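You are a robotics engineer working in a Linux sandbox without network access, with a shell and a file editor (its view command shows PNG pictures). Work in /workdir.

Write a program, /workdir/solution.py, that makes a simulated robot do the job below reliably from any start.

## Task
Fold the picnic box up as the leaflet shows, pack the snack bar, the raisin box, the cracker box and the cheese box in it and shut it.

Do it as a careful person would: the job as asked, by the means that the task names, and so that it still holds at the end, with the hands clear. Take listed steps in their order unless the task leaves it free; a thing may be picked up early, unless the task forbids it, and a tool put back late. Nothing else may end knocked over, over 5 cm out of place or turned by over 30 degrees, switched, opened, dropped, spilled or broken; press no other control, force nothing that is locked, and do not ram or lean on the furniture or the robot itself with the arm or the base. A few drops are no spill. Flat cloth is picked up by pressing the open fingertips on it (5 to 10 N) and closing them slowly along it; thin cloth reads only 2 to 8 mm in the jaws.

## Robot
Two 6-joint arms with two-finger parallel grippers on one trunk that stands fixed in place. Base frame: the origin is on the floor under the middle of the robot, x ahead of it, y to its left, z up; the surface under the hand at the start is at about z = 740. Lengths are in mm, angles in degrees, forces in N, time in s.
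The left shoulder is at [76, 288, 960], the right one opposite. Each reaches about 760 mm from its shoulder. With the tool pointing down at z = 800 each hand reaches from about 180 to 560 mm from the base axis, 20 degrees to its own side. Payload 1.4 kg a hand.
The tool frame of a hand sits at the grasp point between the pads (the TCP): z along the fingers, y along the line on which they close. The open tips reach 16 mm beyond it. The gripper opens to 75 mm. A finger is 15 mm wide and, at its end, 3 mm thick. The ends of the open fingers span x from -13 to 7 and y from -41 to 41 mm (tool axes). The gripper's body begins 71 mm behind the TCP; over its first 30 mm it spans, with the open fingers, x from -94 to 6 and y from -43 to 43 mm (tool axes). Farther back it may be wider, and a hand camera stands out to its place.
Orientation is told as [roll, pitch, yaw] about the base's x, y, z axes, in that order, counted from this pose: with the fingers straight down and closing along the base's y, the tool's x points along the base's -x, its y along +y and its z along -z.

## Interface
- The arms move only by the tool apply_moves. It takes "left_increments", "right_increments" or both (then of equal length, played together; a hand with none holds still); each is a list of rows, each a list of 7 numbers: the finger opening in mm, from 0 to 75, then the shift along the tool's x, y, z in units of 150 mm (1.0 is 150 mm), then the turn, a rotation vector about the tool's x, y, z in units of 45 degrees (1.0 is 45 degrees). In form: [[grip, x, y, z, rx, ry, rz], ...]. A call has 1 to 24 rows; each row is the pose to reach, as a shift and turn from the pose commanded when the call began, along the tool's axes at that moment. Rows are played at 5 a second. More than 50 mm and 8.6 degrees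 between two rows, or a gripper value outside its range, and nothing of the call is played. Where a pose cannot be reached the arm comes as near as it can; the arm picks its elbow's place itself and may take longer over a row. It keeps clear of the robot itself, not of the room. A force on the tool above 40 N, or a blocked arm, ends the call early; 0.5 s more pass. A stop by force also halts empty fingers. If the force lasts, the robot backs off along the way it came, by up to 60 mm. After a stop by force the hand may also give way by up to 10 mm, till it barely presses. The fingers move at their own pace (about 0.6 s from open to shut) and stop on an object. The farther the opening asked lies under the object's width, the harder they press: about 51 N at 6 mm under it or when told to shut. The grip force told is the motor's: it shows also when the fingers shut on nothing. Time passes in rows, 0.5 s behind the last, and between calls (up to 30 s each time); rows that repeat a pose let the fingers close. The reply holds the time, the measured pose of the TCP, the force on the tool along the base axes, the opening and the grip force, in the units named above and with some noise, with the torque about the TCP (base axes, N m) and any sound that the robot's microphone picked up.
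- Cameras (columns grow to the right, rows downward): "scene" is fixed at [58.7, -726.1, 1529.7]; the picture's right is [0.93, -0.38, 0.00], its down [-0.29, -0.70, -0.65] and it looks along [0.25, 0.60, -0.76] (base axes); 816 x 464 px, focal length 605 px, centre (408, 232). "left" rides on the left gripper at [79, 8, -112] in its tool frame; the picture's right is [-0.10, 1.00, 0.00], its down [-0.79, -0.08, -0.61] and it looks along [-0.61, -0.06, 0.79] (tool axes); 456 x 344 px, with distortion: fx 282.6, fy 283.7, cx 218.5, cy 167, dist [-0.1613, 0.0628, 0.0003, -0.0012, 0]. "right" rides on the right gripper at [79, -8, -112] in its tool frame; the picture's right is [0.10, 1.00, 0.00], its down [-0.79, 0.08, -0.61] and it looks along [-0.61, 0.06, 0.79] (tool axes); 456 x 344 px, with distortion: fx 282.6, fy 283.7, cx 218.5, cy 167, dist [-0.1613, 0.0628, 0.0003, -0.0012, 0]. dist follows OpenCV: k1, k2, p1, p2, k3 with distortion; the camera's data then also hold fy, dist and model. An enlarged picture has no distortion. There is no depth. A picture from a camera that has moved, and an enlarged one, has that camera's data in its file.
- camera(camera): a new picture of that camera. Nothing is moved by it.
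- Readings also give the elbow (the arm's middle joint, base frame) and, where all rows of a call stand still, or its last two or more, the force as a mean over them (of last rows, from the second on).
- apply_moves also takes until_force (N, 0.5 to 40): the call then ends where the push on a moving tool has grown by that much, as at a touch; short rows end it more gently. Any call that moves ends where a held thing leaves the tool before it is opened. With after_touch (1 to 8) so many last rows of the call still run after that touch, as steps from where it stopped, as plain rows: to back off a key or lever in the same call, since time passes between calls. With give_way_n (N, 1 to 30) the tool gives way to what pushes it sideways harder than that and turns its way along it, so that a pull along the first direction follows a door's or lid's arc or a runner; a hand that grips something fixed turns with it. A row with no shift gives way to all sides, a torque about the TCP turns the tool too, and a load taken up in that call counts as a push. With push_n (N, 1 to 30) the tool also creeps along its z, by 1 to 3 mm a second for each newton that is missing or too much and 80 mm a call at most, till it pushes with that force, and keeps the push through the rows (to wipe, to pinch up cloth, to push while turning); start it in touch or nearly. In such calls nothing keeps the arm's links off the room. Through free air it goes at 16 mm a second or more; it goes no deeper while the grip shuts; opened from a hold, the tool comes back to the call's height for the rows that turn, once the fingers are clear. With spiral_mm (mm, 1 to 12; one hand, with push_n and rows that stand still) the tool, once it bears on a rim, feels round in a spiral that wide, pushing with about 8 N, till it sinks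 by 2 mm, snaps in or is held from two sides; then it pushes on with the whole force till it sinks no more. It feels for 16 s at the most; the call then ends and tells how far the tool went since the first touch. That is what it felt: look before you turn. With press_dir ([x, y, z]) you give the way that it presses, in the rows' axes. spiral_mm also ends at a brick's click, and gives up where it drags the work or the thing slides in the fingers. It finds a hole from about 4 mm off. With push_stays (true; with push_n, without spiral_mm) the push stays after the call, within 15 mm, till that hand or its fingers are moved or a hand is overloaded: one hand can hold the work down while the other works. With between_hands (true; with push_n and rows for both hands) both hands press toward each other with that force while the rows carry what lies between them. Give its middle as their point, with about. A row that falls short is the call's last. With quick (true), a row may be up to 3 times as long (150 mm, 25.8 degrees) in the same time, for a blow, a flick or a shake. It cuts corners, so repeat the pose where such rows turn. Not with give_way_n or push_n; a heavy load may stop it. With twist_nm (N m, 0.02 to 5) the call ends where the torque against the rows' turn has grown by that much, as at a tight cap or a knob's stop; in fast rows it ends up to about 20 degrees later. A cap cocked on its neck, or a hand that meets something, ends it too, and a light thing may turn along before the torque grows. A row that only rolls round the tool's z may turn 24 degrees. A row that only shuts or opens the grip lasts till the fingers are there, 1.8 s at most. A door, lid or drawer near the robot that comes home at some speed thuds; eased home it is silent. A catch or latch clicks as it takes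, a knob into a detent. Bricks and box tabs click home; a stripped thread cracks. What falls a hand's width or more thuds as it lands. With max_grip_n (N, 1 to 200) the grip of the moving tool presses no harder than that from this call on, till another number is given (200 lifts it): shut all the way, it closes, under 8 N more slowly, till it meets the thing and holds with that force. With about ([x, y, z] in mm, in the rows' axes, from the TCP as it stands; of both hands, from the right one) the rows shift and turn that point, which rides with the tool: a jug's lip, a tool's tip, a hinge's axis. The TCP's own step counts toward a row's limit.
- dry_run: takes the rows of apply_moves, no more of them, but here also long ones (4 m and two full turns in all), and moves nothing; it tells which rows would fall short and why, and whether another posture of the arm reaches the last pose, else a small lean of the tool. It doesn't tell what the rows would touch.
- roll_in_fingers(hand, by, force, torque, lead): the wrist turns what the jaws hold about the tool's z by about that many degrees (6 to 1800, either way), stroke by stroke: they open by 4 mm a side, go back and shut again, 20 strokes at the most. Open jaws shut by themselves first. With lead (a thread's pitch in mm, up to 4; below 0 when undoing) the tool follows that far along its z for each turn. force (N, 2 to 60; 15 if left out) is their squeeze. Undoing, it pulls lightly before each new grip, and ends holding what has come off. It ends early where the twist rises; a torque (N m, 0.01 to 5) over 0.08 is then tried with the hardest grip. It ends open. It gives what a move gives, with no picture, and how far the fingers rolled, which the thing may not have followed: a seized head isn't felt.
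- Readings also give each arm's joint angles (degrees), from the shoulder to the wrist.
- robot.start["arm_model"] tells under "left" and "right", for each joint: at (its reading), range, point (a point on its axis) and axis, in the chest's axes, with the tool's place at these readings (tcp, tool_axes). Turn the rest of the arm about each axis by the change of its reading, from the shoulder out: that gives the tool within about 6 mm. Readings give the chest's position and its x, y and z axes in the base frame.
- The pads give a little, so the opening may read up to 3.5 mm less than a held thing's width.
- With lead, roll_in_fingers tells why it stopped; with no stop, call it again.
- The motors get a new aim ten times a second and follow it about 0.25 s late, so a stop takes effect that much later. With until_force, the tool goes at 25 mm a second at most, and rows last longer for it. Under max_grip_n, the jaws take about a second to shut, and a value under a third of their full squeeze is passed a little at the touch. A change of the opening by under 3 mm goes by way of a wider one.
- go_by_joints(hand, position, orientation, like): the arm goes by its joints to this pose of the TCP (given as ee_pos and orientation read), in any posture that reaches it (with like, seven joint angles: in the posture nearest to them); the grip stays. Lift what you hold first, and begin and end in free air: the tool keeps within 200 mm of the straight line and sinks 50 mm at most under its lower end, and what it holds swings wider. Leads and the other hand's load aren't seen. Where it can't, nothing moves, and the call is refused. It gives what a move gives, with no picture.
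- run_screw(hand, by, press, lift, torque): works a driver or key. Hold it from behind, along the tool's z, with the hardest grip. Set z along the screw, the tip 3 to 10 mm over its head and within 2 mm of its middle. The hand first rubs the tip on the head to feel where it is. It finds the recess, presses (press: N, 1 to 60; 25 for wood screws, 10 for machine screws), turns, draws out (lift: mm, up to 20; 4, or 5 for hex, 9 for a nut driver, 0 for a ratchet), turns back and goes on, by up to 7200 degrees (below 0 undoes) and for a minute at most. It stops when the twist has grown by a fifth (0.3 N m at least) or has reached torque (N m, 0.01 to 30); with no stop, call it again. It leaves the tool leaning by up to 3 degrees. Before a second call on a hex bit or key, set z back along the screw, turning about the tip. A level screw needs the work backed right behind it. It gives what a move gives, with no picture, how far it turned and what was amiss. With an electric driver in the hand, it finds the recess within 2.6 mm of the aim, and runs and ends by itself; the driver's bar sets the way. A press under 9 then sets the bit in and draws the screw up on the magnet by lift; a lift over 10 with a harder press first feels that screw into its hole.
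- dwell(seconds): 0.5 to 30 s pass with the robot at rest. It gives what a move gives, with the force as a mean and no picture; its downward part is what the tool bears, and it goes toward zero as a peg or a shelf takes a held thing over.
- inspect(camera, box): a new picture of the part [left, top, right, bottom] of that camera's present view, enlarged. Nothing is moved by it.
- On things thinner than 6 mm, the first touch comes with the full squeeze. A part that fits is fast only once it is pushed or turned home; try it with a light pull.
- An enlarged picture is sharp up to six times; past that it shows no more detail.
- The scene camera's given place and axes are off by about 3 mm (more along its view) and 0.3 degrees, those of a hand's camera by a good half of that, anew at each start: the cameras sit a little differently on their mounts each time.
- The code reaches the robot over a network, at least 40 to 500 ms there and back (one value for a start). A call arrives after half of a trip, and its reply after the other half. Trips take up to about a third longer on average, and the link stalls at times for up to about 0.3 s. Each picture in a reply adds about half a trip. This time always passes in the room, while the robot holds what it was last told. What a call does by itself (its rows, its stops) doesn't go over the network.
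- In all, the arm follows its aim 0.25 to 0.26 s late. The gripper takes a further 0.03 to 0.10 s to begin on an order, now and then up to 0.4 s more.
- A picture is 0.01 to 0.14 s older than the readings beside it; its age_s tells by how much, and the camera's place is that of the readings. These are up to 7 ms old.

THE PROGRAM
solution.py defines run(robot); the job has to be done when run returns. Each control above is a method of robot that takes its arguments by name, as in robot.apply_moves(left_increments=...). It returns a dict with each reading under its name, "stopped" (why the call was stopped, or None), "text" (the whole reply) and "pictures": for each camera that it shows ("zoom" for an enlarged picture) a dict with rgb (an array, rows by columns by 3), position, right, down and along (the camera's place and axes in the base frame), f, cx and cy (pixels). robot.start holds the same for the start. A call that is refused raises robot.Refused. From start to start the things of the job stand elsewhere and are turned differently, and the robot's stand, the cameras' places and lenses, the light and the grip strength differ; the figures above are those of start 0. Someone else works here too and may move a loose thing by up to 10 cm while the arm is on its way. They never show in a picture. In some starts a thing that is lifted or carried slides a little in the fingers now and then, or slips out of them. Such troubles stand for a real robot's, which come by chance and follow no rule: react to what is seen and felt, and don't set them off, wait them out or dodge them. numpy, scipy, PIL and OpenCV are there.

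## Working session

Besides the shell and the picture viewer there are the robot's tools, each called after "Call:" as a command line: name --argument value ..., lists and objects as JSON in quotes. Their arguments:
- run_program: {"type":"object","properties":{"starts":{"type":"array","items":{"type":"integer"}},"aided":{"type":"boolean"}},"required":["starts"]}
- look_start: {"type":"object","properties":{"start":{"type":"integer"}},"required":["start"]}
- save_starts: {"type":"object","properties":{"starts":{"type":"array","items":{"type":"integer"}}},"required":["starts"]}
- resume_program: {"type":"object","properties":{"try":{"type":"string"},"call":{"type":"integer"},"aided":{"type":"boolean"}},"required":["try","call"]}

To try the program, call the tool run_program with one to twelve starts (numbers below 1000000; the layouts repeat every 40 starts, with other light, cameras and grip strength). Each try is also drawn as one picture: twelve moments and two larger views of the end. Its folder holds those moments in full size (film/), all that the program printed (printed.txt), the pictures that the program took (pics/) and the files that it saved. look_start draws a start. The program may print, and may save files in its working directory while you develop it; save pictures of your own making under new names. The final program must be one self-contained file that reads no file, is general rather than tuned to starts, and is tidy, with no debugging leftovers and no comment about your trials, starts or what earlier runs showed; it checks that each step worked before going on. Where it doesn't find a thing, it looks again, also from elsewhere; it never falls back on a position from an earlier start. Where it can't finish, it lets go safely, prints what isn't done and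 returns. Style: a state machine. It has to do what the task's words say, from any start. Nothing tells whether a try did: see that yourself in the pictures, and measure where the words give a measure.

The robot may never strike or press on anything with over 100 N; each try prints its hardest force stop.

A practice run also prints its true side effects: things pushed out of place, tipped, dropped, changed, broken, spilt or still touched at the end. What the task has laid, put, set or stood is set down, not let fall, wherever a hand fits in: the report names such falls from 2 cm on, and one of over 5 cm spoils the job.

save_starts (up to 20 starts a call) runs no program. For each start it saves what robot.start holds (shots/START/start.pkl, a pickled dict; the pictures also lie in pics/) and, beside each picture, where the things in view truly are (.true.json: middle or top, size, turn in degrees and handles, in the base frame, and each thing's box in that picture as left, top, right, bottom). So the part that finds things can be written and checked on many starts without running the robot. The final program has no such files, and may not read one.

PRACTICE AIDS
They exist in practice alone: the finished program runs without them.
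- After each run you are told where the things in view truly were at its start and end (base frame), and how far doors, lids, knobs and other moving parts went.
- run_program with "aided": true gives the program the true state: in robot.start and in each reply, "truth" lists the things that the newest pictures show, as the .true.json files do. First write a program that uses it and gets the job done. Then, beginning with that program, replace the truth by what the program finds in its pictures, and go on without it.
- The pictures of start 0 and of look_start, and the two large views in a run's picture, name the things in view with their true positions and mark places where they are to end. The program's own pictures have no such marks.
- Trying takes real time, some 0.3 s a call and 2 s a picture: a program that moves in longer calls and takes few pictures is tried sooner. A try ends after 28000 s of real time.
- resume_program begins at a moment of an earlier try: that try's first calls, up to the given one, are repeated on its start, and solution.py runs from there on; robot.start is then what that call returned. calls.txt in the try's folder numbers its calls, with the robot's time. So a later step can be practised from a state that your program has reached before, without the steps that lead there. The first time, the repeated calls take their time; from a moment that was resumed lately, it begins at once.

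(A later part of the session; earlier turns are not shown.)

```bash
cd /workdir && ls -la . src tmp | head -100
```

```text
.:
total 52
drwxr-xr-x  8 agent agent 4096 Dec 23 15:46 .
drwxr-xr-x 22 root  root  4096 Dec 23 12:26 ..
-rw-r--r--  1 agent agent  428 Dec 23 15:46 mk.py
drwxr-xr-x  2 agent agent 4096 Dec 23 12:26 pics
drwxr-xr-x 25 agent agent 4096 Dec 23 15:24 runs
drwxr-xr-x 42 agent agent 4096 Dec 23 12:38 shots
-rw-r--r--  1 agent agent 6382 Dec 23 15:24 solution.py
drwxr-xr-x  2 agent agent 4096 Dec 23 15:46 src
drwxr-xr-x  3 agent agent 4096 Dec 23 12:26 start0
drwxr-xr-x  2 agent agent 4096 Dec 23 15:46 tmp

src:
total 84
drwxr-xr-x 2 agent agent  4096 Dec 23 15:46 .
drwxr-xr-x 8 agent agent  4096 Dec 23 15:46 ..
-rw-r--r-- 1 agent agent  2711 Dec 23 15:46 base.py
-rw-r--r-- 1 agent agent  5228 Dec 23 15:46 dev.py
-rw-r--r-- 1 agent agent  1403 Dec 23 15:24 e1.py
-rw-r--r-- 1 agent agent  2637 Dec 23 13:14 exp0.py
-rw-r--r-- 1 agent agent  2506 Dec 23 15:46 geo.py
-rw-r--r-- 1 agent agent  4670 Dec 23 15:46 hand.py
-rw-r--r-- 1 agent agent  8321 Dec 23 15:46 job.py
-rw-r--r-- 1 agent agent  4416 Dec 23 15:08 model.py
-rw-r--r-- 1 agent agent  8408 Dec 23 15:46 rig.py
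-rw-r--r-- 1 agent agent 10687 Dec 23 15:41 view.py

tmp:
total 58080
drwxr-xr-x 2 agent agent     4096 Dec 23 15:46 .
drwxr-xr-x 8 agent agent     4096 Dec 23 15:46 ..
-rw-r--r-- 1 agent agent 46317276 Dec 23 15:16 cal.pkl
-rw-r--r-- 1 agent agent      895 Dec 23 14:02 chk.py
-rw-r--r-- 1 agent agent     3234 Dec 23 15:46 fake.py
-rw-r--r-- 1 agent agent  1214164 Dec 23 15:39 m1.png
-rw-r--r-- 1 agent agent  3873256 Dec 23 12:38 m2.png
-rw-r--r-- 1 agent agent  8000128 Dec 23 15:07 mean.npy
-rw-r--r-- 1 agent agent      654 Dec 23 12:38 mont.py
-rw-r--r-- 1 agent agent      234 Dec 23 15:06 rect.py
-rw-r--r-- 1 agent agent     1278 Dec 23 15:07 t1.py
-rw-r--r-- 1 agent agent     1341 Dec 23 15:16 t2.py
-rw-r--r-- 1 agent agent     2443 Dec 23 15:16 t3.py
-rw-r--r-- 1 agent agent     1027 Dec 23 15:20 t4.py
-rw-r--r-- 1 agent agent     1572 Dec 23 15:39 t5.py
-rw-r--r-- 1 agent agent     1103 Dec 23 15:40 t6.py
-rw-r--r-- 1 agent agent     1329 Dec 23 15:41 t7.py
-rw-r--r-- 1 agent agent     2583 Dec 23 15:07 vis.py
-rw-r--r-- 1 agent agent      352 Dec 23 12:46 zm.py
```

```bash
cd /workdir && cat src/base.py src/model.py src/geo.py
```

```text
from collections import namedtuple

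import cv2
import numpy as np
from scipy.spatial.transform import Rotation as Rot

DOWN = np.diag([-1.0, 1.0, -1.0])
HANDS = ("left", "right")
EX, EY, EZ = np.eye(3)
Pose = namedtuple("Pose", "p R grip")


class Trouble(Exception):
    """A step did not work out."""


def vec(*a):
    return np.array(a, float)


def unit(v):
    return np.asarray(v, float) / np.linalg.norm(v)


def rot(axis, deg):
    return cv2.Rodrigues(unit(axis) * np.radians(deg))[0]


def expm(w):
    return cv2.Rodrigues(np.asarray(w, float))[0]


def logm(R):
    return cv2.Rodrigues(R)[0].ravel()


def axes(z, x):
    """Tool axes with the fingers along z and the camera's side as near to x as can be."""
    z = unit(z)
    x = unit(x - z * (z @ np.asarray(x, float)))
    return np.column_stack([x, np.cross(z, x), z])


class Arm:
    """Kinematics of one arm, in the base frame."""

    def __init__(self, start, hand):
        m = start["arm_model"][hand]
        C, c = np.array(start["chest axes"]).T, np.array(start["chest position"])
        use = [0, 1, 3, 4, 5, 6]
        self.q0 = np.array(m["at"])[use]
        self.lo, self.hi = (np.array(m["range"])[use] + (2, -2)).T
        self.point = np.array(m["point"])[use] @ C.T + c
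        self.axis = np.array([unit(a) for a in np.array(m["axis"])[use] @ C.T])
        self.tcp = C @ m["tcp"] + c
        self.tool = Rot.from_matrix(C @ np.array(m["tool_axes"]).T).as_matrix()

    def chain(self, q):
        R, t, points, dirs = np.eye(3), np.zeros(3), [], []
        for p, a, d in zip(self.point, self.axis, np.radians(q - self.q0)):
            points.append(R @ p + t)
            dirs.append(R @ a)
            R = R @ expm(a * d)
            t = points[-1] - R @ p
        return R @ self.tcp + t, R @ self.tool, np.array(points), np.array(dirs)

    def solve(self, p, R, q=None):
        """Joint angles for a pose, and by how much they miss it (mm and degrees); at a joint's end the turn gives way."""
        q = self.q0.copy() if q is None else q.copy()
        for _ in range(40):
            p1, R1, points, dirs = self.chain(q)
            e = np.r_[p - p1, 40 * cv2.Rodrigues(R @ R1.T)[0].ravel()]
            J = np.vstack([np.cross(dirs, p1 - points).T, 40 * dirs.T])
            d = np.linalg.solve(J.T @ J + 10 * np.eye(6), J.T @ e)
            J[:, ((q <= self.lo) & (d < 0)) | ((q >= self.hi) & (d > 0))] = 0
            d = np.degrees(np.linalg.solve(J.T @ J + 10 * np.eye(6), J.T @ e))
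            if np.abs(d).max() < 0.01:
                break
            q = np.clip(q + d * min(1, 20 / np.abs(d).max()), self.lo, self.hi)
        return q, np.linalg.norm(e[:3]) + np.degrees(np.linalg.norm(e[3:]) / 40)


TABLE = 740.0
BOARD = 3.0


def blank():
    """The panels of the flat blank: name -> (parent, hinge point, outward direction, outline).

    The box frame has u from the front wall to the lid and v to the left, from the middle of the floor."""
    def both_ways(half):
        return half + [(u, -v) for u, v in half[::-1]]

    ear = [(70, 105), (127.2, 105), (124.6, 142), (111.4, 167.2), (70, 167.2)]
    wing = [(132, 96.5), (253.3, 96.5), (234, 151), (187, 151), (164, 138), (145, 123), (134.6, 108)]
    panels = {
        "floor": (None, (0, 0), (1, 0), both_ways([(-66.5, 108.2), (66.5, 108.2)])),
        "front": ("floor", (-66.5, 0), (-1, 0), both_ways([(-129, 105), (-66.5, 105)])),
        "back": ("floor", (66.5, 0), (1, 0), both_ways([(66.5, 105), (129.5, 105)])),
        "lid": ("back", (129.5, 0), (1, 0), both_ways([(129.5, 96.5), (259, 96.5)])),
        "tuck": ("lid", (259, 0), (1, 0), both_ways([(259, 92.5), (297, 92.5), (307, 88), (314, 80), (316.4, 72)])),
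    }
    for side, s in (("left", 1), ("right", -1)):
        for name, parent, v0, outline in (
            ("front ear", "front", 105, [(-u, v) for u, v in ear]),
            ("back ear", "back", 105, ear),
            ("wing", "lid", 96.5, wing),
            ("outer", "floor", 108.2, [(-68, 108.2), (68, 108.2), (68, 171.3), (-68, 171.3)]),
            ("top", side + " outer", 171.3, [(-63.5, 171.3), (63.5, 171.3), (63.5, 178.2), (-63.5, 178.2)]),
            ("inner", side + " top", 178.2, [(-63.4, 178.2), (63.4, 178.2), (60.7, 239), (-60.7, 239)]),
        ):
            panels[side + " " + name] = (parent, (0, s * v0), (0, s), [(u, s * v) for u, v in outline])
    out = {}
    for name, (parent, hinge, way, outline) in panels.items():
        outline = np.array(outline, float)
        if cv2.contourArea(outline.astype(np.float32), oriented=True) < 0:
            outline = outline[::-1]
        out[name] = (parent, vec(*hinge, BOARD / 2), vec(*way, 0), outline)
    return out


PANELS = blank()
NAMES = list(PANELS)


def within(outline, uv, margin=0.0):
    """Which of these points lie in a convex outline, grown by the margin."""
    side = np.roll(outline, -1, 0) - outline
    normal = np.c_[side[:, 1], -side[:, 0]] / np.linalg.norm(side, axis=1)[:, None]
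    return (uv @ normal.T - (outline * normal).sum(1) <= margin).all(1)


def cut_edges():
    """Points along the blank's cut edges: panel number, place and outward normal."""
    rows = []
    for i, name in enumerate(NAMES):
        outline = PANELS[name][3]
        for a, b in zip(outline, np.roll(outline, -1, 0)):
            n = max(1, round(np.linalg.norm(b - a) / 6))
            along = unit(b - a)
            rows += [(i, *(a + (b - a) * (k + 0.5) / n), along[1], -along[0]) for k in range(n)]
    rows = np.array(rows)
    u, v = np.abs(rows[:, 1:3]).T
    free = ~np.any([within(p[3], rows[:, 1:3] + 6 * rows[:, 3:5]) for p in PANELS.values()], 0)
    notch = (rows[:, 1] < -128) & (v < 13)
    tabs = (v > 238) & (u > 19) & (u < 51)
    rows = list(rows[free & ~notch & ~tabs])
    rows += [(NAMES.index("front"), -129 + 10 * np.cos(a), 10 * np.sin(a), -np.cos(a), -np.sin(a)) for a in (-1, -0.5, 0, 0.5, 1)]
    rows = np.array(rows)
    return rows[:, 0].astype(int), rows[:, 1:3], rows[:, 3:5]


EDGE_PANEL, EDGE_AT, EDGE_NORMAL = cut_edges()


class Box:
    """Where the box stands and how far each crease is folded, in degrees."""

    def __init__(self, x, y, yaw, folds=None):
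        self.x, self.y, self.yaw = x, y, yaw
        self.folds = dict(folds or {})

    def copy(self):
        return Box(self.x, self.y, self.yaw, self.folds)

    def way(self, u, v, z):
        return rot(EZ, self.yaw) @ vec(u, v, z)

    def at(self, u, v, z):
        return vec(self.x, self.y, TABLE) + self.way(u, v, z)

    def local(self, p):
        return (p - vec(self.x, self.y, TABLE)) @ rot(EZ, self.yaw)

    def frames(self):
        """For each panel the turn and shift that take its flat points to the base frame."""
        out = {None: (rot(EZ, self.yaw), vec(self.x, self.y, TABLE))}
        for name, (parent, hinge, way, _) in PANELS.items():
            R, t = out[parent]
            fold = expm(vec(way[1], -way[0], 0) * np.radians(self.folds.get(name, 0.0)))
            out[name] = (R @ fold, t + R @ (hinge - fold @ hinge))
        return np.array([out[n][0] for n in NAMES]), np.array([out[n][1] for n in NAMES])


def hand_points(hand, grip):
    """Balls (x, y, z, radius) that cover a gripper, in its tool frame."""
    out = [(-43, 0, z, 31) for z in (-110, -135, -160)]
    out += [(79, 8 if hand == "left" else -8, -112, 20), (45, 0, -115, 8), (15, 0, -118, 8), (-80, 0, -100, 18)]
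    out += [(x, y, -80, 11) for x in (-84, -55, -28, -3) for y in (-35, 0, 35)]
    for s in (-1, 1):
        for x, y, z, r in ((-1, 1, 13, 3), (0, 2, 2, 4), (-13, 2, 2, 4), (-2, 5, -15, 6), (-29, 5, -15, 6), (-4, 9, -35, 9),
                           (-25, 9, -35, 9), (-45, 9, -35, 9), (-7, 14, -58, 12), (-35, 14, -58, 12), (-62, 14, -58, 12), (-88, 14, -62, 11)):
            out.append((x, s * (y + grip / 2), z, r))
    return np.array(out, float)


def arm_balls(arm, q, hand, grip):
    """Balls (x, y, z, radius) that cover a whole arm at these joint angles."""
    p, R, P, D = arm.chain(q)
    shoulder, elbow, wrist = P[1], P[2], P[3]
    along = unit(wrist - elbow)
    knee = elbow + 14 * along + 58 * np.cross(along, D[2])
    out = [np.r_[shoulder + (elbow - shoulder) * t, 36] for t in (0.2, 0.4, 0.6, 0.8)]
    out += [np.r_[elbow, 50], np.r_[knee, 45], np.r_[wrist, 44]]
    out += [np.r_[knee + (wrist - knee) * t, 35] for t in (0.2, 0.4, 0.6, 0.8)]
    centre = p + R @ vec(-43, 0, -167)
    out += [np.r_[P[4] + unit(P[4] - centre) * d, 35] for d in (0, 25)] + [np.r_[(wrist + P[4]) / 2, 36]]
    h = hand_points(hand, grip)
    return np.vstack([out, np.column_stack([h[:, :3] @ R.T + p, h[:, 3]])])


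def gap(a, b):
    return (np.linalg.norm(a[:, None, :3] - b[None, :, :3], axis=2) - a[:, None, 3] - b[None, :, 3]).min()


def stand_gap(balls):
    """Distance of these balls from the robot's own platform and mast."""
    d = np.maximum(np.abs(balls[:, :3] - vec(35, 0, 835)) - vec(120, 445, 27), 0)
    mast = np.hypot(balls[:, 0] + 40, balls[:, 1]) - 45
    return (np.minimum(np.linalg.norm(d, axis=1), mast) - balls[:, 3]).min()


def card_gaps(balls, box):
    """Distance of these balls from each panel."""
    out = []
    for R, t, name in zip(*box.frames(), NAMES):
        outline, c = PANELS[name][3], (balls[:, :3] - t) @ R
        side = np.roll(outline, -1, 0) - outline
        normal = np.c_[side[:, 1], -side[:, 0]] / np.linalg.norm(side, axis=1)[:, None]
        beside = np.maximum((c[:, :2] @ normal.T - (outline * normal).sum(1)).max(1), 0)
        out.append((np.hypot(beside, np.maximum(np.abs(c[:, 2] - BOARD / 2) - BOARD / 2, 0)) - balls[:, 3]).min())
    return np.array(out)
```

```bash
cd /workdir && cat src/view.py src/hand.py
```

```text
def chroma(rgb):
    r, g, b = cv2.GaussianBlur(rgb.astype(np.float32), (0, 0), 0.7).transpose(2, 0, 1)
    return np.log((r + 6) / (b + 6)), np.log((g + 6) / (r + 6)), (r + g + b) / 3, (r + g) / 2 - b


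def colour_cast(rgb):
    """How far a camera's picture of the blue table is off its plain colour; None if it shows too little of it."""
    warm, green, light, _ = chroma(rgb)
    blue = (green - warm > 0.14) & (light > 40)
    if blue.mean() < 0.05:
        return None
    return np.median(warm[blue]) + 0.25, np.median(green[blue]) - 0.15


class View:
    """One picture with its camera; R takes the base frame to the camera's axes."""

    def __init__(self, picture, cast=None):
        self.rgb = picture["rgb"]
        self.R = Rot.from_matrix([picture["right"], picture["down"], picture["along"]]).as_matrix()
        self.p = np.array(picture["position"], float)
        self.f = vec(picture["f"], picture.get("fy", picture["f"]))
        self.centre = vec(picture["cx"], picture["cy"]) - 0.5
        self.dist = np.array(picture.get("dist", np.zeros(5)), float)
        self.size = vec(*self.rgb.shape[1::-1])
        cast = cast or colour_cast(self.rgb) or (0, 0)
        warm, green, self.light, self.yellow = chroma(self.rgb)
        self.warm, self.green = warm - cast[0], green - cast[1]
        self.card = ((self.warm > 0.65) & (self.green > -0.45) & (self.green < -0.08)).astype(np.float32)
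        self.table = ((self.green - self.warm > 0.2) & (self.warm > -0.6) & (self.green < 0.32)).astype(np.float32)

    def project(self, points, R=None, p=None):
        """Pixels of these points, and which of them lie in the picture."""
        c = (points - (self.p if p is None else p)) @ (self.R if R is None else R).T
        xy = c[:, :2] / np.maximum(c[:, 2:], 1.0)
        r2 = (xy * xy).sum(1, keepdims=True)
        k1, k2, p1, p2, _ = self.dist
        near = np.minimum(r2, 2.0)
        swirl = 2 * xy[:, :1] * xy[:, 1:] * vec(p1, p2) + (near + 2 * xy * xy) * vec(p2, p1)
        px = (xy * (1 + k1 * near + k2 * near * near) + swirl) * self.f + self.centre
        return px, (c[:, 2] > 20) & (r2[:, 0] < 2) & (px > 2).all(1) & (px < self.size - 3).all(1)

    def rays(self, px):
        K = np.array([[self.f[0], 0, self.centre[0]], [0, self.f[1], self.centre[1]], [0, 0, 1]])
        xy = cv2.undistortPoints(np.asarray(px, float).reshape(-1, 1, 2), K, self.dist).reshape(-1, 2)
        return np.c_[xy, np.ones(len(xy))] @ self.R

    def on_level(self, px, z):
        d = self.rays(px)
        return self.p + d * ((z - self.p[2]) / d[:, 2:])


def sample(image, px):
    px = px.astype(np.float32)
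    if px.ndim == 2:
        return image[tuple(np.clip(np.round(px[:, ::-1]).astype(int), 0, np.array(image.shape[:2]) - 1).T)]
    return cv2.remap(image, px[..., 0], px[..., 1], cv2.INTER_LINEAR, borderMode=cv2.BORDER_REPLICATE)


def depth_to_card(origin, points, Rs, ts, skip=None):
    """For the ray to each point, the share of its length at which it first meets a panel."""
    first = np.full(len(points), np.inf)
    for i, name in enumerate(NAMES):
        o, d = (origin - ts[i]) @ Rs[i], (points - origin) @ Rs[i]
        k = (BOARD / 2 - o[2]) / np.where(np.abs(d[:, 2]) < 1e-6, 1e-6, d[:, 2])
        hit = (k > 0) & within(PANELS[name][3], o[:2] + k[:, None] * d[:, :2], 0.5)
        if skip is not None:
            hit &= skip != i
        first = np.where(hit, np.minimum(first, k), first)
    return first


def find_edges(view, box, reach, R=None, p=None):
    """Look for the box's outline within reach (mm) of where it is expected: panels, flat points, pixels, normals."""
    eye = view.p if p is None else p
    Rs, ts = box.frames()
    Rp, tp = Rs[EDGE_PANEL], ts[EDGE_PANEL]
    above = np.einsum("ij,ij->i", eye - tp, Rp[:, :, 2]) - BOARD / 2
    flat = np.c_[EDGE_AT, np.where(above > 0, BOARD, 0.0)]
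    points = np.einsum("nij,nj->ni", Rp, flat) + tp
    out = np.einsum("nij,nj->ni", Rp[:, :, :2], EDGE_NORMAL)
    px, seen = view.project(points, R, p)
    far = np.linalg.norm(points - eye, axis=1)
    along = view.project(points + np.cross(Rp[:, :, 2], out), R, p)[0] - px
    normal = np.c_[along[:, 1], -along[:, 0]] / (np.linalg.norm(along, axis=1)[:, None] + 1e-9)
    across = ((view.project(points + out, R, p)[0] - px) * normal).sum(1)
    normal *= np.sign(across)[:, None]
    scale = view.f[0] / far
    seen &= np.abs(across) > 0.2 * scale
    seen &= depth_to_card(eye, points, Rs, ts, EDGE_PANEL) > 1 - 4 / far
    seen &= np.isinf(depth_to_card(eye, points + 6 * out, Rs, ts))
    i = np.flatnonzero(seen)
    if len(i) == 0:
        return i, flat[i], px[i], normal[i], scale[i]
    span = np.clip(reach * scale[i], 2.5, 60)[:, None]
    steps = np.arange(-int(span.max()) - 2, int(span.max()) + 3, 1.0)
    line = px[i, None] + normal[i, None] * steps[:, None]
    drop = sample(view.yellow, line - 0.7 * normal[i, None]) - sample(view.yellow, line + 0.7 * normal[i, None])
    beyond = line + normal[i, None] * (3 + 2.2 * scale[i, None, None])
    good = (sample(view.card, line - 2.5 * normal[i, None]) > 0.5) & (sample(view.table, beyond) > 0.5)
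    score = np.where(good & (np.abs(steps) <= span), drop * np.exp(-0.5 * (steps / span) ** 2), 0)
    k = np.clip(score.argmax(1), 1, len(steps) - 2)
    a, b, c = (drop[np.arange(len(i)), k + j] for j in (-1, 0, 1))
    shift = steps[k] + np.clip(0.5 * (a - c) / np.minimum(a - 2 * b + c, -1e-3), -1, 1)
    found = score.max(1) > 7
    i, shift = i[found], shift[found]
    return EDGE_PANEL[i], flat[i], px[i] + normal[i] * shift[:, None], normal[i], scale[i]


def edge_errors(view, edges, frames, R=None, p=None):
    """How far the outline lies from the edges found, in units of what is to be expected."""
    panel, flat, px, normal, scale = edges
    points = np.einsum("nij,nj->ni", frames[0][panel], flat) + frames[1][panel]
    return ((view.project(points, R, p)[0] - px) * normal).sum(1) / np.hypot(0.5, 0.5 * scale)


def settle(errors, x, spread, soft=1.5, rounds=3):
    """Robust least squares of errors(x), with x held to zero by its spread; also gives the weight of the result."""
    for _ in range(rounds):
        e = errors(x)
        J = np.column_stack([(errors(x + d) - e) / 1e-3 for d in np.eye(len(x)) * 1e-3])
        w = 1 / (1 + (e / soft) ** 2)
        weight = J.T @ (J * w[:, None]) + np.diag(1 / spread ** 2)
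        x = x - np.linalg.solve(weight, J.T @ (w * e) + x / spread ** 2)
    return x, weight


def agreement(view, box):
    """Card minus table inside the box's outline, counted in pixels."""
    mask = np.zeros(view.card.shape, np.uint8)
    for R, t, name in zip(*box.frames(), NAMES):
        corners = PANELS[name][3]
        rim = np.linspace(corners, np.roll(corners, -1, 0), 3, endpoint=False).transpose(1, 0, 2).reshape(-1, 2)
        px = view.project(np.c_[rim, np.full(len(rim), BOARD / 2)] @ R.T + t)[0]
        cv2.fillPoly(mask, [np.round(np.clip(px, -2000, 3000)).astype(np.int32)], 1)
    inside = mask > 0
    return view.card[inside].sum() - view.table[inside].sum()


def search_box(views, box, reach, turn):
    """The pose within this reach and turn of the given one that best fits the pictures, roughly, and how well."""
    Rs, ts = Box(0, 0, 0, box.folds).frames()
    inner = np.einsum("nij,nj->ni", Rs[EDGE_PANEL, :, :2], EDGE_AT - 9 * EDGE_NORMAL) + ts[EDGE_PANEL]
    outer = np.einsum("nij,nj->ni", Rs[EDGE_PANEL, :, :2], EDGE_AT + 9 * EDGE_NORMAL) + ts[EDGE_PANEL]
    best, step = box.copy(), max(reach / 14, 4.0)
    while True:
        shifts = np.arange(-reach, reach + 0.1, step)
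        shifts = np.array([(x, y, 0) for x in shifts for y in shifts]) + vec(best.x, best.y, 0)
        clear = [np.isinf(depth_to_card(v.p, outer @ rot(EZ, best.yaw).T + vec(best.x, best.y, 0), *best.frames())) for v in views]
        found = []
        for yaw in best.yaw + np.linspace(-turn, turn, 2 * int(np.ceil(turn * 3 / step)) + 1):
            score = np.zeros(len(shifts))
            for view, free in zip(views, clear):
                for points, sign in ((inner[::3], 1), (outer[free][::3], -1)):
                    px, seen = view.project((points @ rot(EZ, yaw).T + shifts[:, None]).reshape(-1, 3))
                    score += sign * (seen * sample(view.card - view.table, px)).reshape(len(shifts), -1).sum(1)
            found.append((score.max(), *shifts[score.argmax(), :2], yaw))
        score, best.x, best.y, best.yaw = max(found)
        if step <= 4:
            return best, score
        reach, turn, step = 1.5 * step, step / 2, max(step / 3, 4.0)


def moved_camera(view, x):
    """The camera's axes and place after a shift and a turn (degrees) about a point before it."""
    turn = expm(np.radians(x[3:]))
    pivot = view.p + 150 * view.R[2]
    return view.R @ turn.T, pivot + x[:3] + turn @ (view.p - pivot)


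def place_camera(view, box, spread):
    """Where a camera truly is, from the box's outline: its shift and turn, and the weight of that; None if it is not seen."""
    x, frames = np.zeros(6), box.frames()
    for reach in (36, 24, 12, 6, 3, 2):
        edges = find_edges(view, box, reach, *moved_camera(view, x))
        if len(edges[0]) < 35:
            return None
        x, weight = settle(lambda y: edge_errors(view, edges, frames, *moved_camera(view, y)), x, spread, max(1.5, reach / 2))
    if np.median(np.abs(edge_errors(view, edges, frames, *moved_camera(view, x)))) > 0.8:
        return None
    return x, weight


def fit_box(views, box, folds=(), reach=12.0, slack=15.0):
    """Fit the box's pose and these folds to its edges; gives the box, what is uncertain of each, and the edges that agree."""
    spread = np.r_[slack, slack, slack / 3, np.full(len(folds), 12.0), np.tile([0.3, 0.3, 1.0, 0.3, 0.3, 0.3], len(views))]
    n = 3 + len(folds)

    def posed(x):
        new = Box(box.x + x[0], box.y + x[1], box.yaw + x[2], box.folds)
        new.folds.update({name: box.folds.get(name, 0.0) + d for name, d in zip(folds, x[3:])})
        return new, [moved_camera(v, y) for v, y in zip(views, x[n:].reshape(-1, 6))]

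    def errors(x):
        new, cameras = posed(x)
        frames = new.frames()
        return np.concatenate([edge_errors(v, e, frames, *c) for v, e, c in zip(views, edges, cameras)])

    x = np.zeros(len(spread))
    for r in (reach, reach * 0.6, reach * 0.3, 2):
        new, cameras = posed(x)
        edges = [find_edges(v, new, max(r, 2), *c) for v, c in zip(views, cameras)]
        x, weight = settle(errors, x, spread, max(1.5, r / 2))
    doubt = np.sqrt(np.diag(np.linalg.inv(weight)))
    return posed(x)[0], dict(zip(("x", "y", "yaw", *folds), doubt)), int((np.abs(errors(x)) < 2).sum())


def read_pose(reading, name):
    turn = Rot.from_euler("xyz", reading[name + "_orientation"], degrees=True).as_matrix()
    return np.array(reading[name + "_ee_pos"], float), turn @ DOWN


class Hand:
    """One arm with its gripper and camera, and what is known of the errors of its readings.

    The errors are: offsets of the six joints, a shift of the base, the sag of three joints, and the camera's seat."""

    SPREAD = vec(0.7, 0.7, 0.7, 3, 3, 3, 15, 5, 4, 0.4, 0.5, 0.5, 1.5, 1.5, 1.5, 0.25, 0.25, 0.25)

    def __init__(self, start, name):
        self.name, self.side = name, 1 if name == "left" else -1
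        self.arm = Arm(start, name)
        self.errors = np.zeros(len(self.SPREAD))
        self.aim = read_pose(start, name)
        self.q = self.arm.solve(*self.aim)[0]
        self.grip = start[name + "_opening"]
        view = View(start["pictures"][name])
        self.eye, self.eye_axes = (view.p - self.aim[0]) @ self.aim[1], view.R @ self.aim[1]
        self.cast = colour_cast(view.rgb)

    def true_pose(self, p, R, q, errors=None):
        """Where the tool truly is when it reads p and R, at the joint angles q."""
        e = self.errors if errors is None else errors
        p0, R0, points, dirs = self.arm.chain(q)
        masses = np.array([(points[1] + points[2]) / 2, (points[2] + points[3]) / 2, points[4], p0 + R0 @ vec(-43, 0, -130)])
        share = vec(1.4, 1.0, 0.45, 0.9) * (np.arange(6)[:, None] < vec(2, 3, 4, 6))
        lever = share @ masses - share.sum(1)[:, None] * points
        torque = 0.0098 * (lever[:, 0] * dirs[:, 1] - lever[:, 1] * dirs[:, 0])
        dq = e[:6] + vec(0, 0, 0, 0.2, 0.15, 0.2) * np.tanh(torque / 0.05)
        dq[1:4] += (e[9:12] + vec(0.2, 1.2, 0.3)) * torque[1:4] / vec(8, 5, 1.5)
        p1, R1 = self.arm.chain(q + dq)[:2]
        return p + p1 - p0 + e[6:9], R1 @ R0.T @ R

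    def command(self, p, R, q):
        """The pose to ask for so that the tool truly comes to p and R, its joint angles, and by how much they miss."""
        pc, Rc = p, R
        for _ in range(3):
            q, miss = self.arm.solve(pc, Rc, q)
            pt, Rt = self.true_pose(pc, Rc, q)
            pc, Rc = pc + p - pt, R @ Rt.T @ Rc
        return pc, Rot.from_matrix(Rc).as_matrix(), q, miss

    def pose(self):
        """The true pose that the hand is told to keep."""
        return Pose(*self.true_pose(*self.aim, self.q), self.grip)

    def balls(self, q=None, grip=None):
        q = self.q if q is None else q
        balls = arm_balls(self.arm, q + self.errors[:6], self.name, self.grip if grip is None else grip)
        return balls + np.r_[self.errors[6:9] - 3 * EZ, 0]

    def reading_of(self, view):
        R = view.R.T @ self.eye_axes
        p = view.p - R @ self.eye
        return p, R, self.arm.solve(p, R, self.q)[0]

    def camera(self, reading, errors=None):
        """The true axes and place of the hand's camera at this reading."""
        e = self.errors if errors is None else errors
        p, R = self.true_pose(*reading, e)
        return self.eye_axes @ expm(np.radians(e[15:18])) @ R.T, p + R @ (self.eye + e[12:15])


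def calibrate(sightings, hands, box):
    """Find both arms' errors and the box's pose from where the cameras saw themselves to be.

    A sighting is (hand or None for the scene camera, reading, view, shift and turn, weight).
    Gives the box, the scene camera's shift and turn, and the worst disagreement left."""
    n = len(Hand.SPREAD)
    spread = np.r_[Hand.SPREAD, Hand.SPREAD, 4, 4, 4, 0.3, 0.3, 0.3, 30, 30, 10]
    jitter = np.diag(vec(0.6, 0.6, 0.6, 0.2, 0.2, 0.2) ** 2)
    roots = [np.linalg.cholesky(np.linalg.inv(np.linalg.inv(s[4]) + jitter)).T for s in sightings]

    def errors(x):
        turn, centre, out = rot(EZ, x[-1]), box.at(0, 0, 0), []
        for (hand, reading, view, moved, _), root in zip(sightings, roots):
            if hand is None:
                R, p = view.R @ expm(np.radians(x[2 * n + 3:2 * n + 6])).T, view.p + x[2 * n:2 * n + 3]
            else:
                R, p = hand.camera(reading, x[hands.index(hand) * n:][:n])
            R, p = R @ turn, centre + turn.T @ (p - centre - vec(x[-3], x[-2], 0))
            model = np.r_[p + 150 * R[2] - view.p - 150 * view.R[2], np.degrees(cv2.Rodrigues(R.T @ view.R)[0].ravel())]
            out.append(root @ (model - moved))
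        return np.concatenate(out)

    x = settle(errors, np.zeros(len(spread)), spread, 50, 2)[0]
    x = settle(errors, x, spread, 3, 2)[0]
    for i, hand in enumerate(hands):
        hand.errors = x[i * n:][:n]
    return Box(box.x + x[-3], box.y + x[-2], box.yaw + x[-1]), x[2 * n:2 * n + 6], np.abs(errors(x)).max()
```

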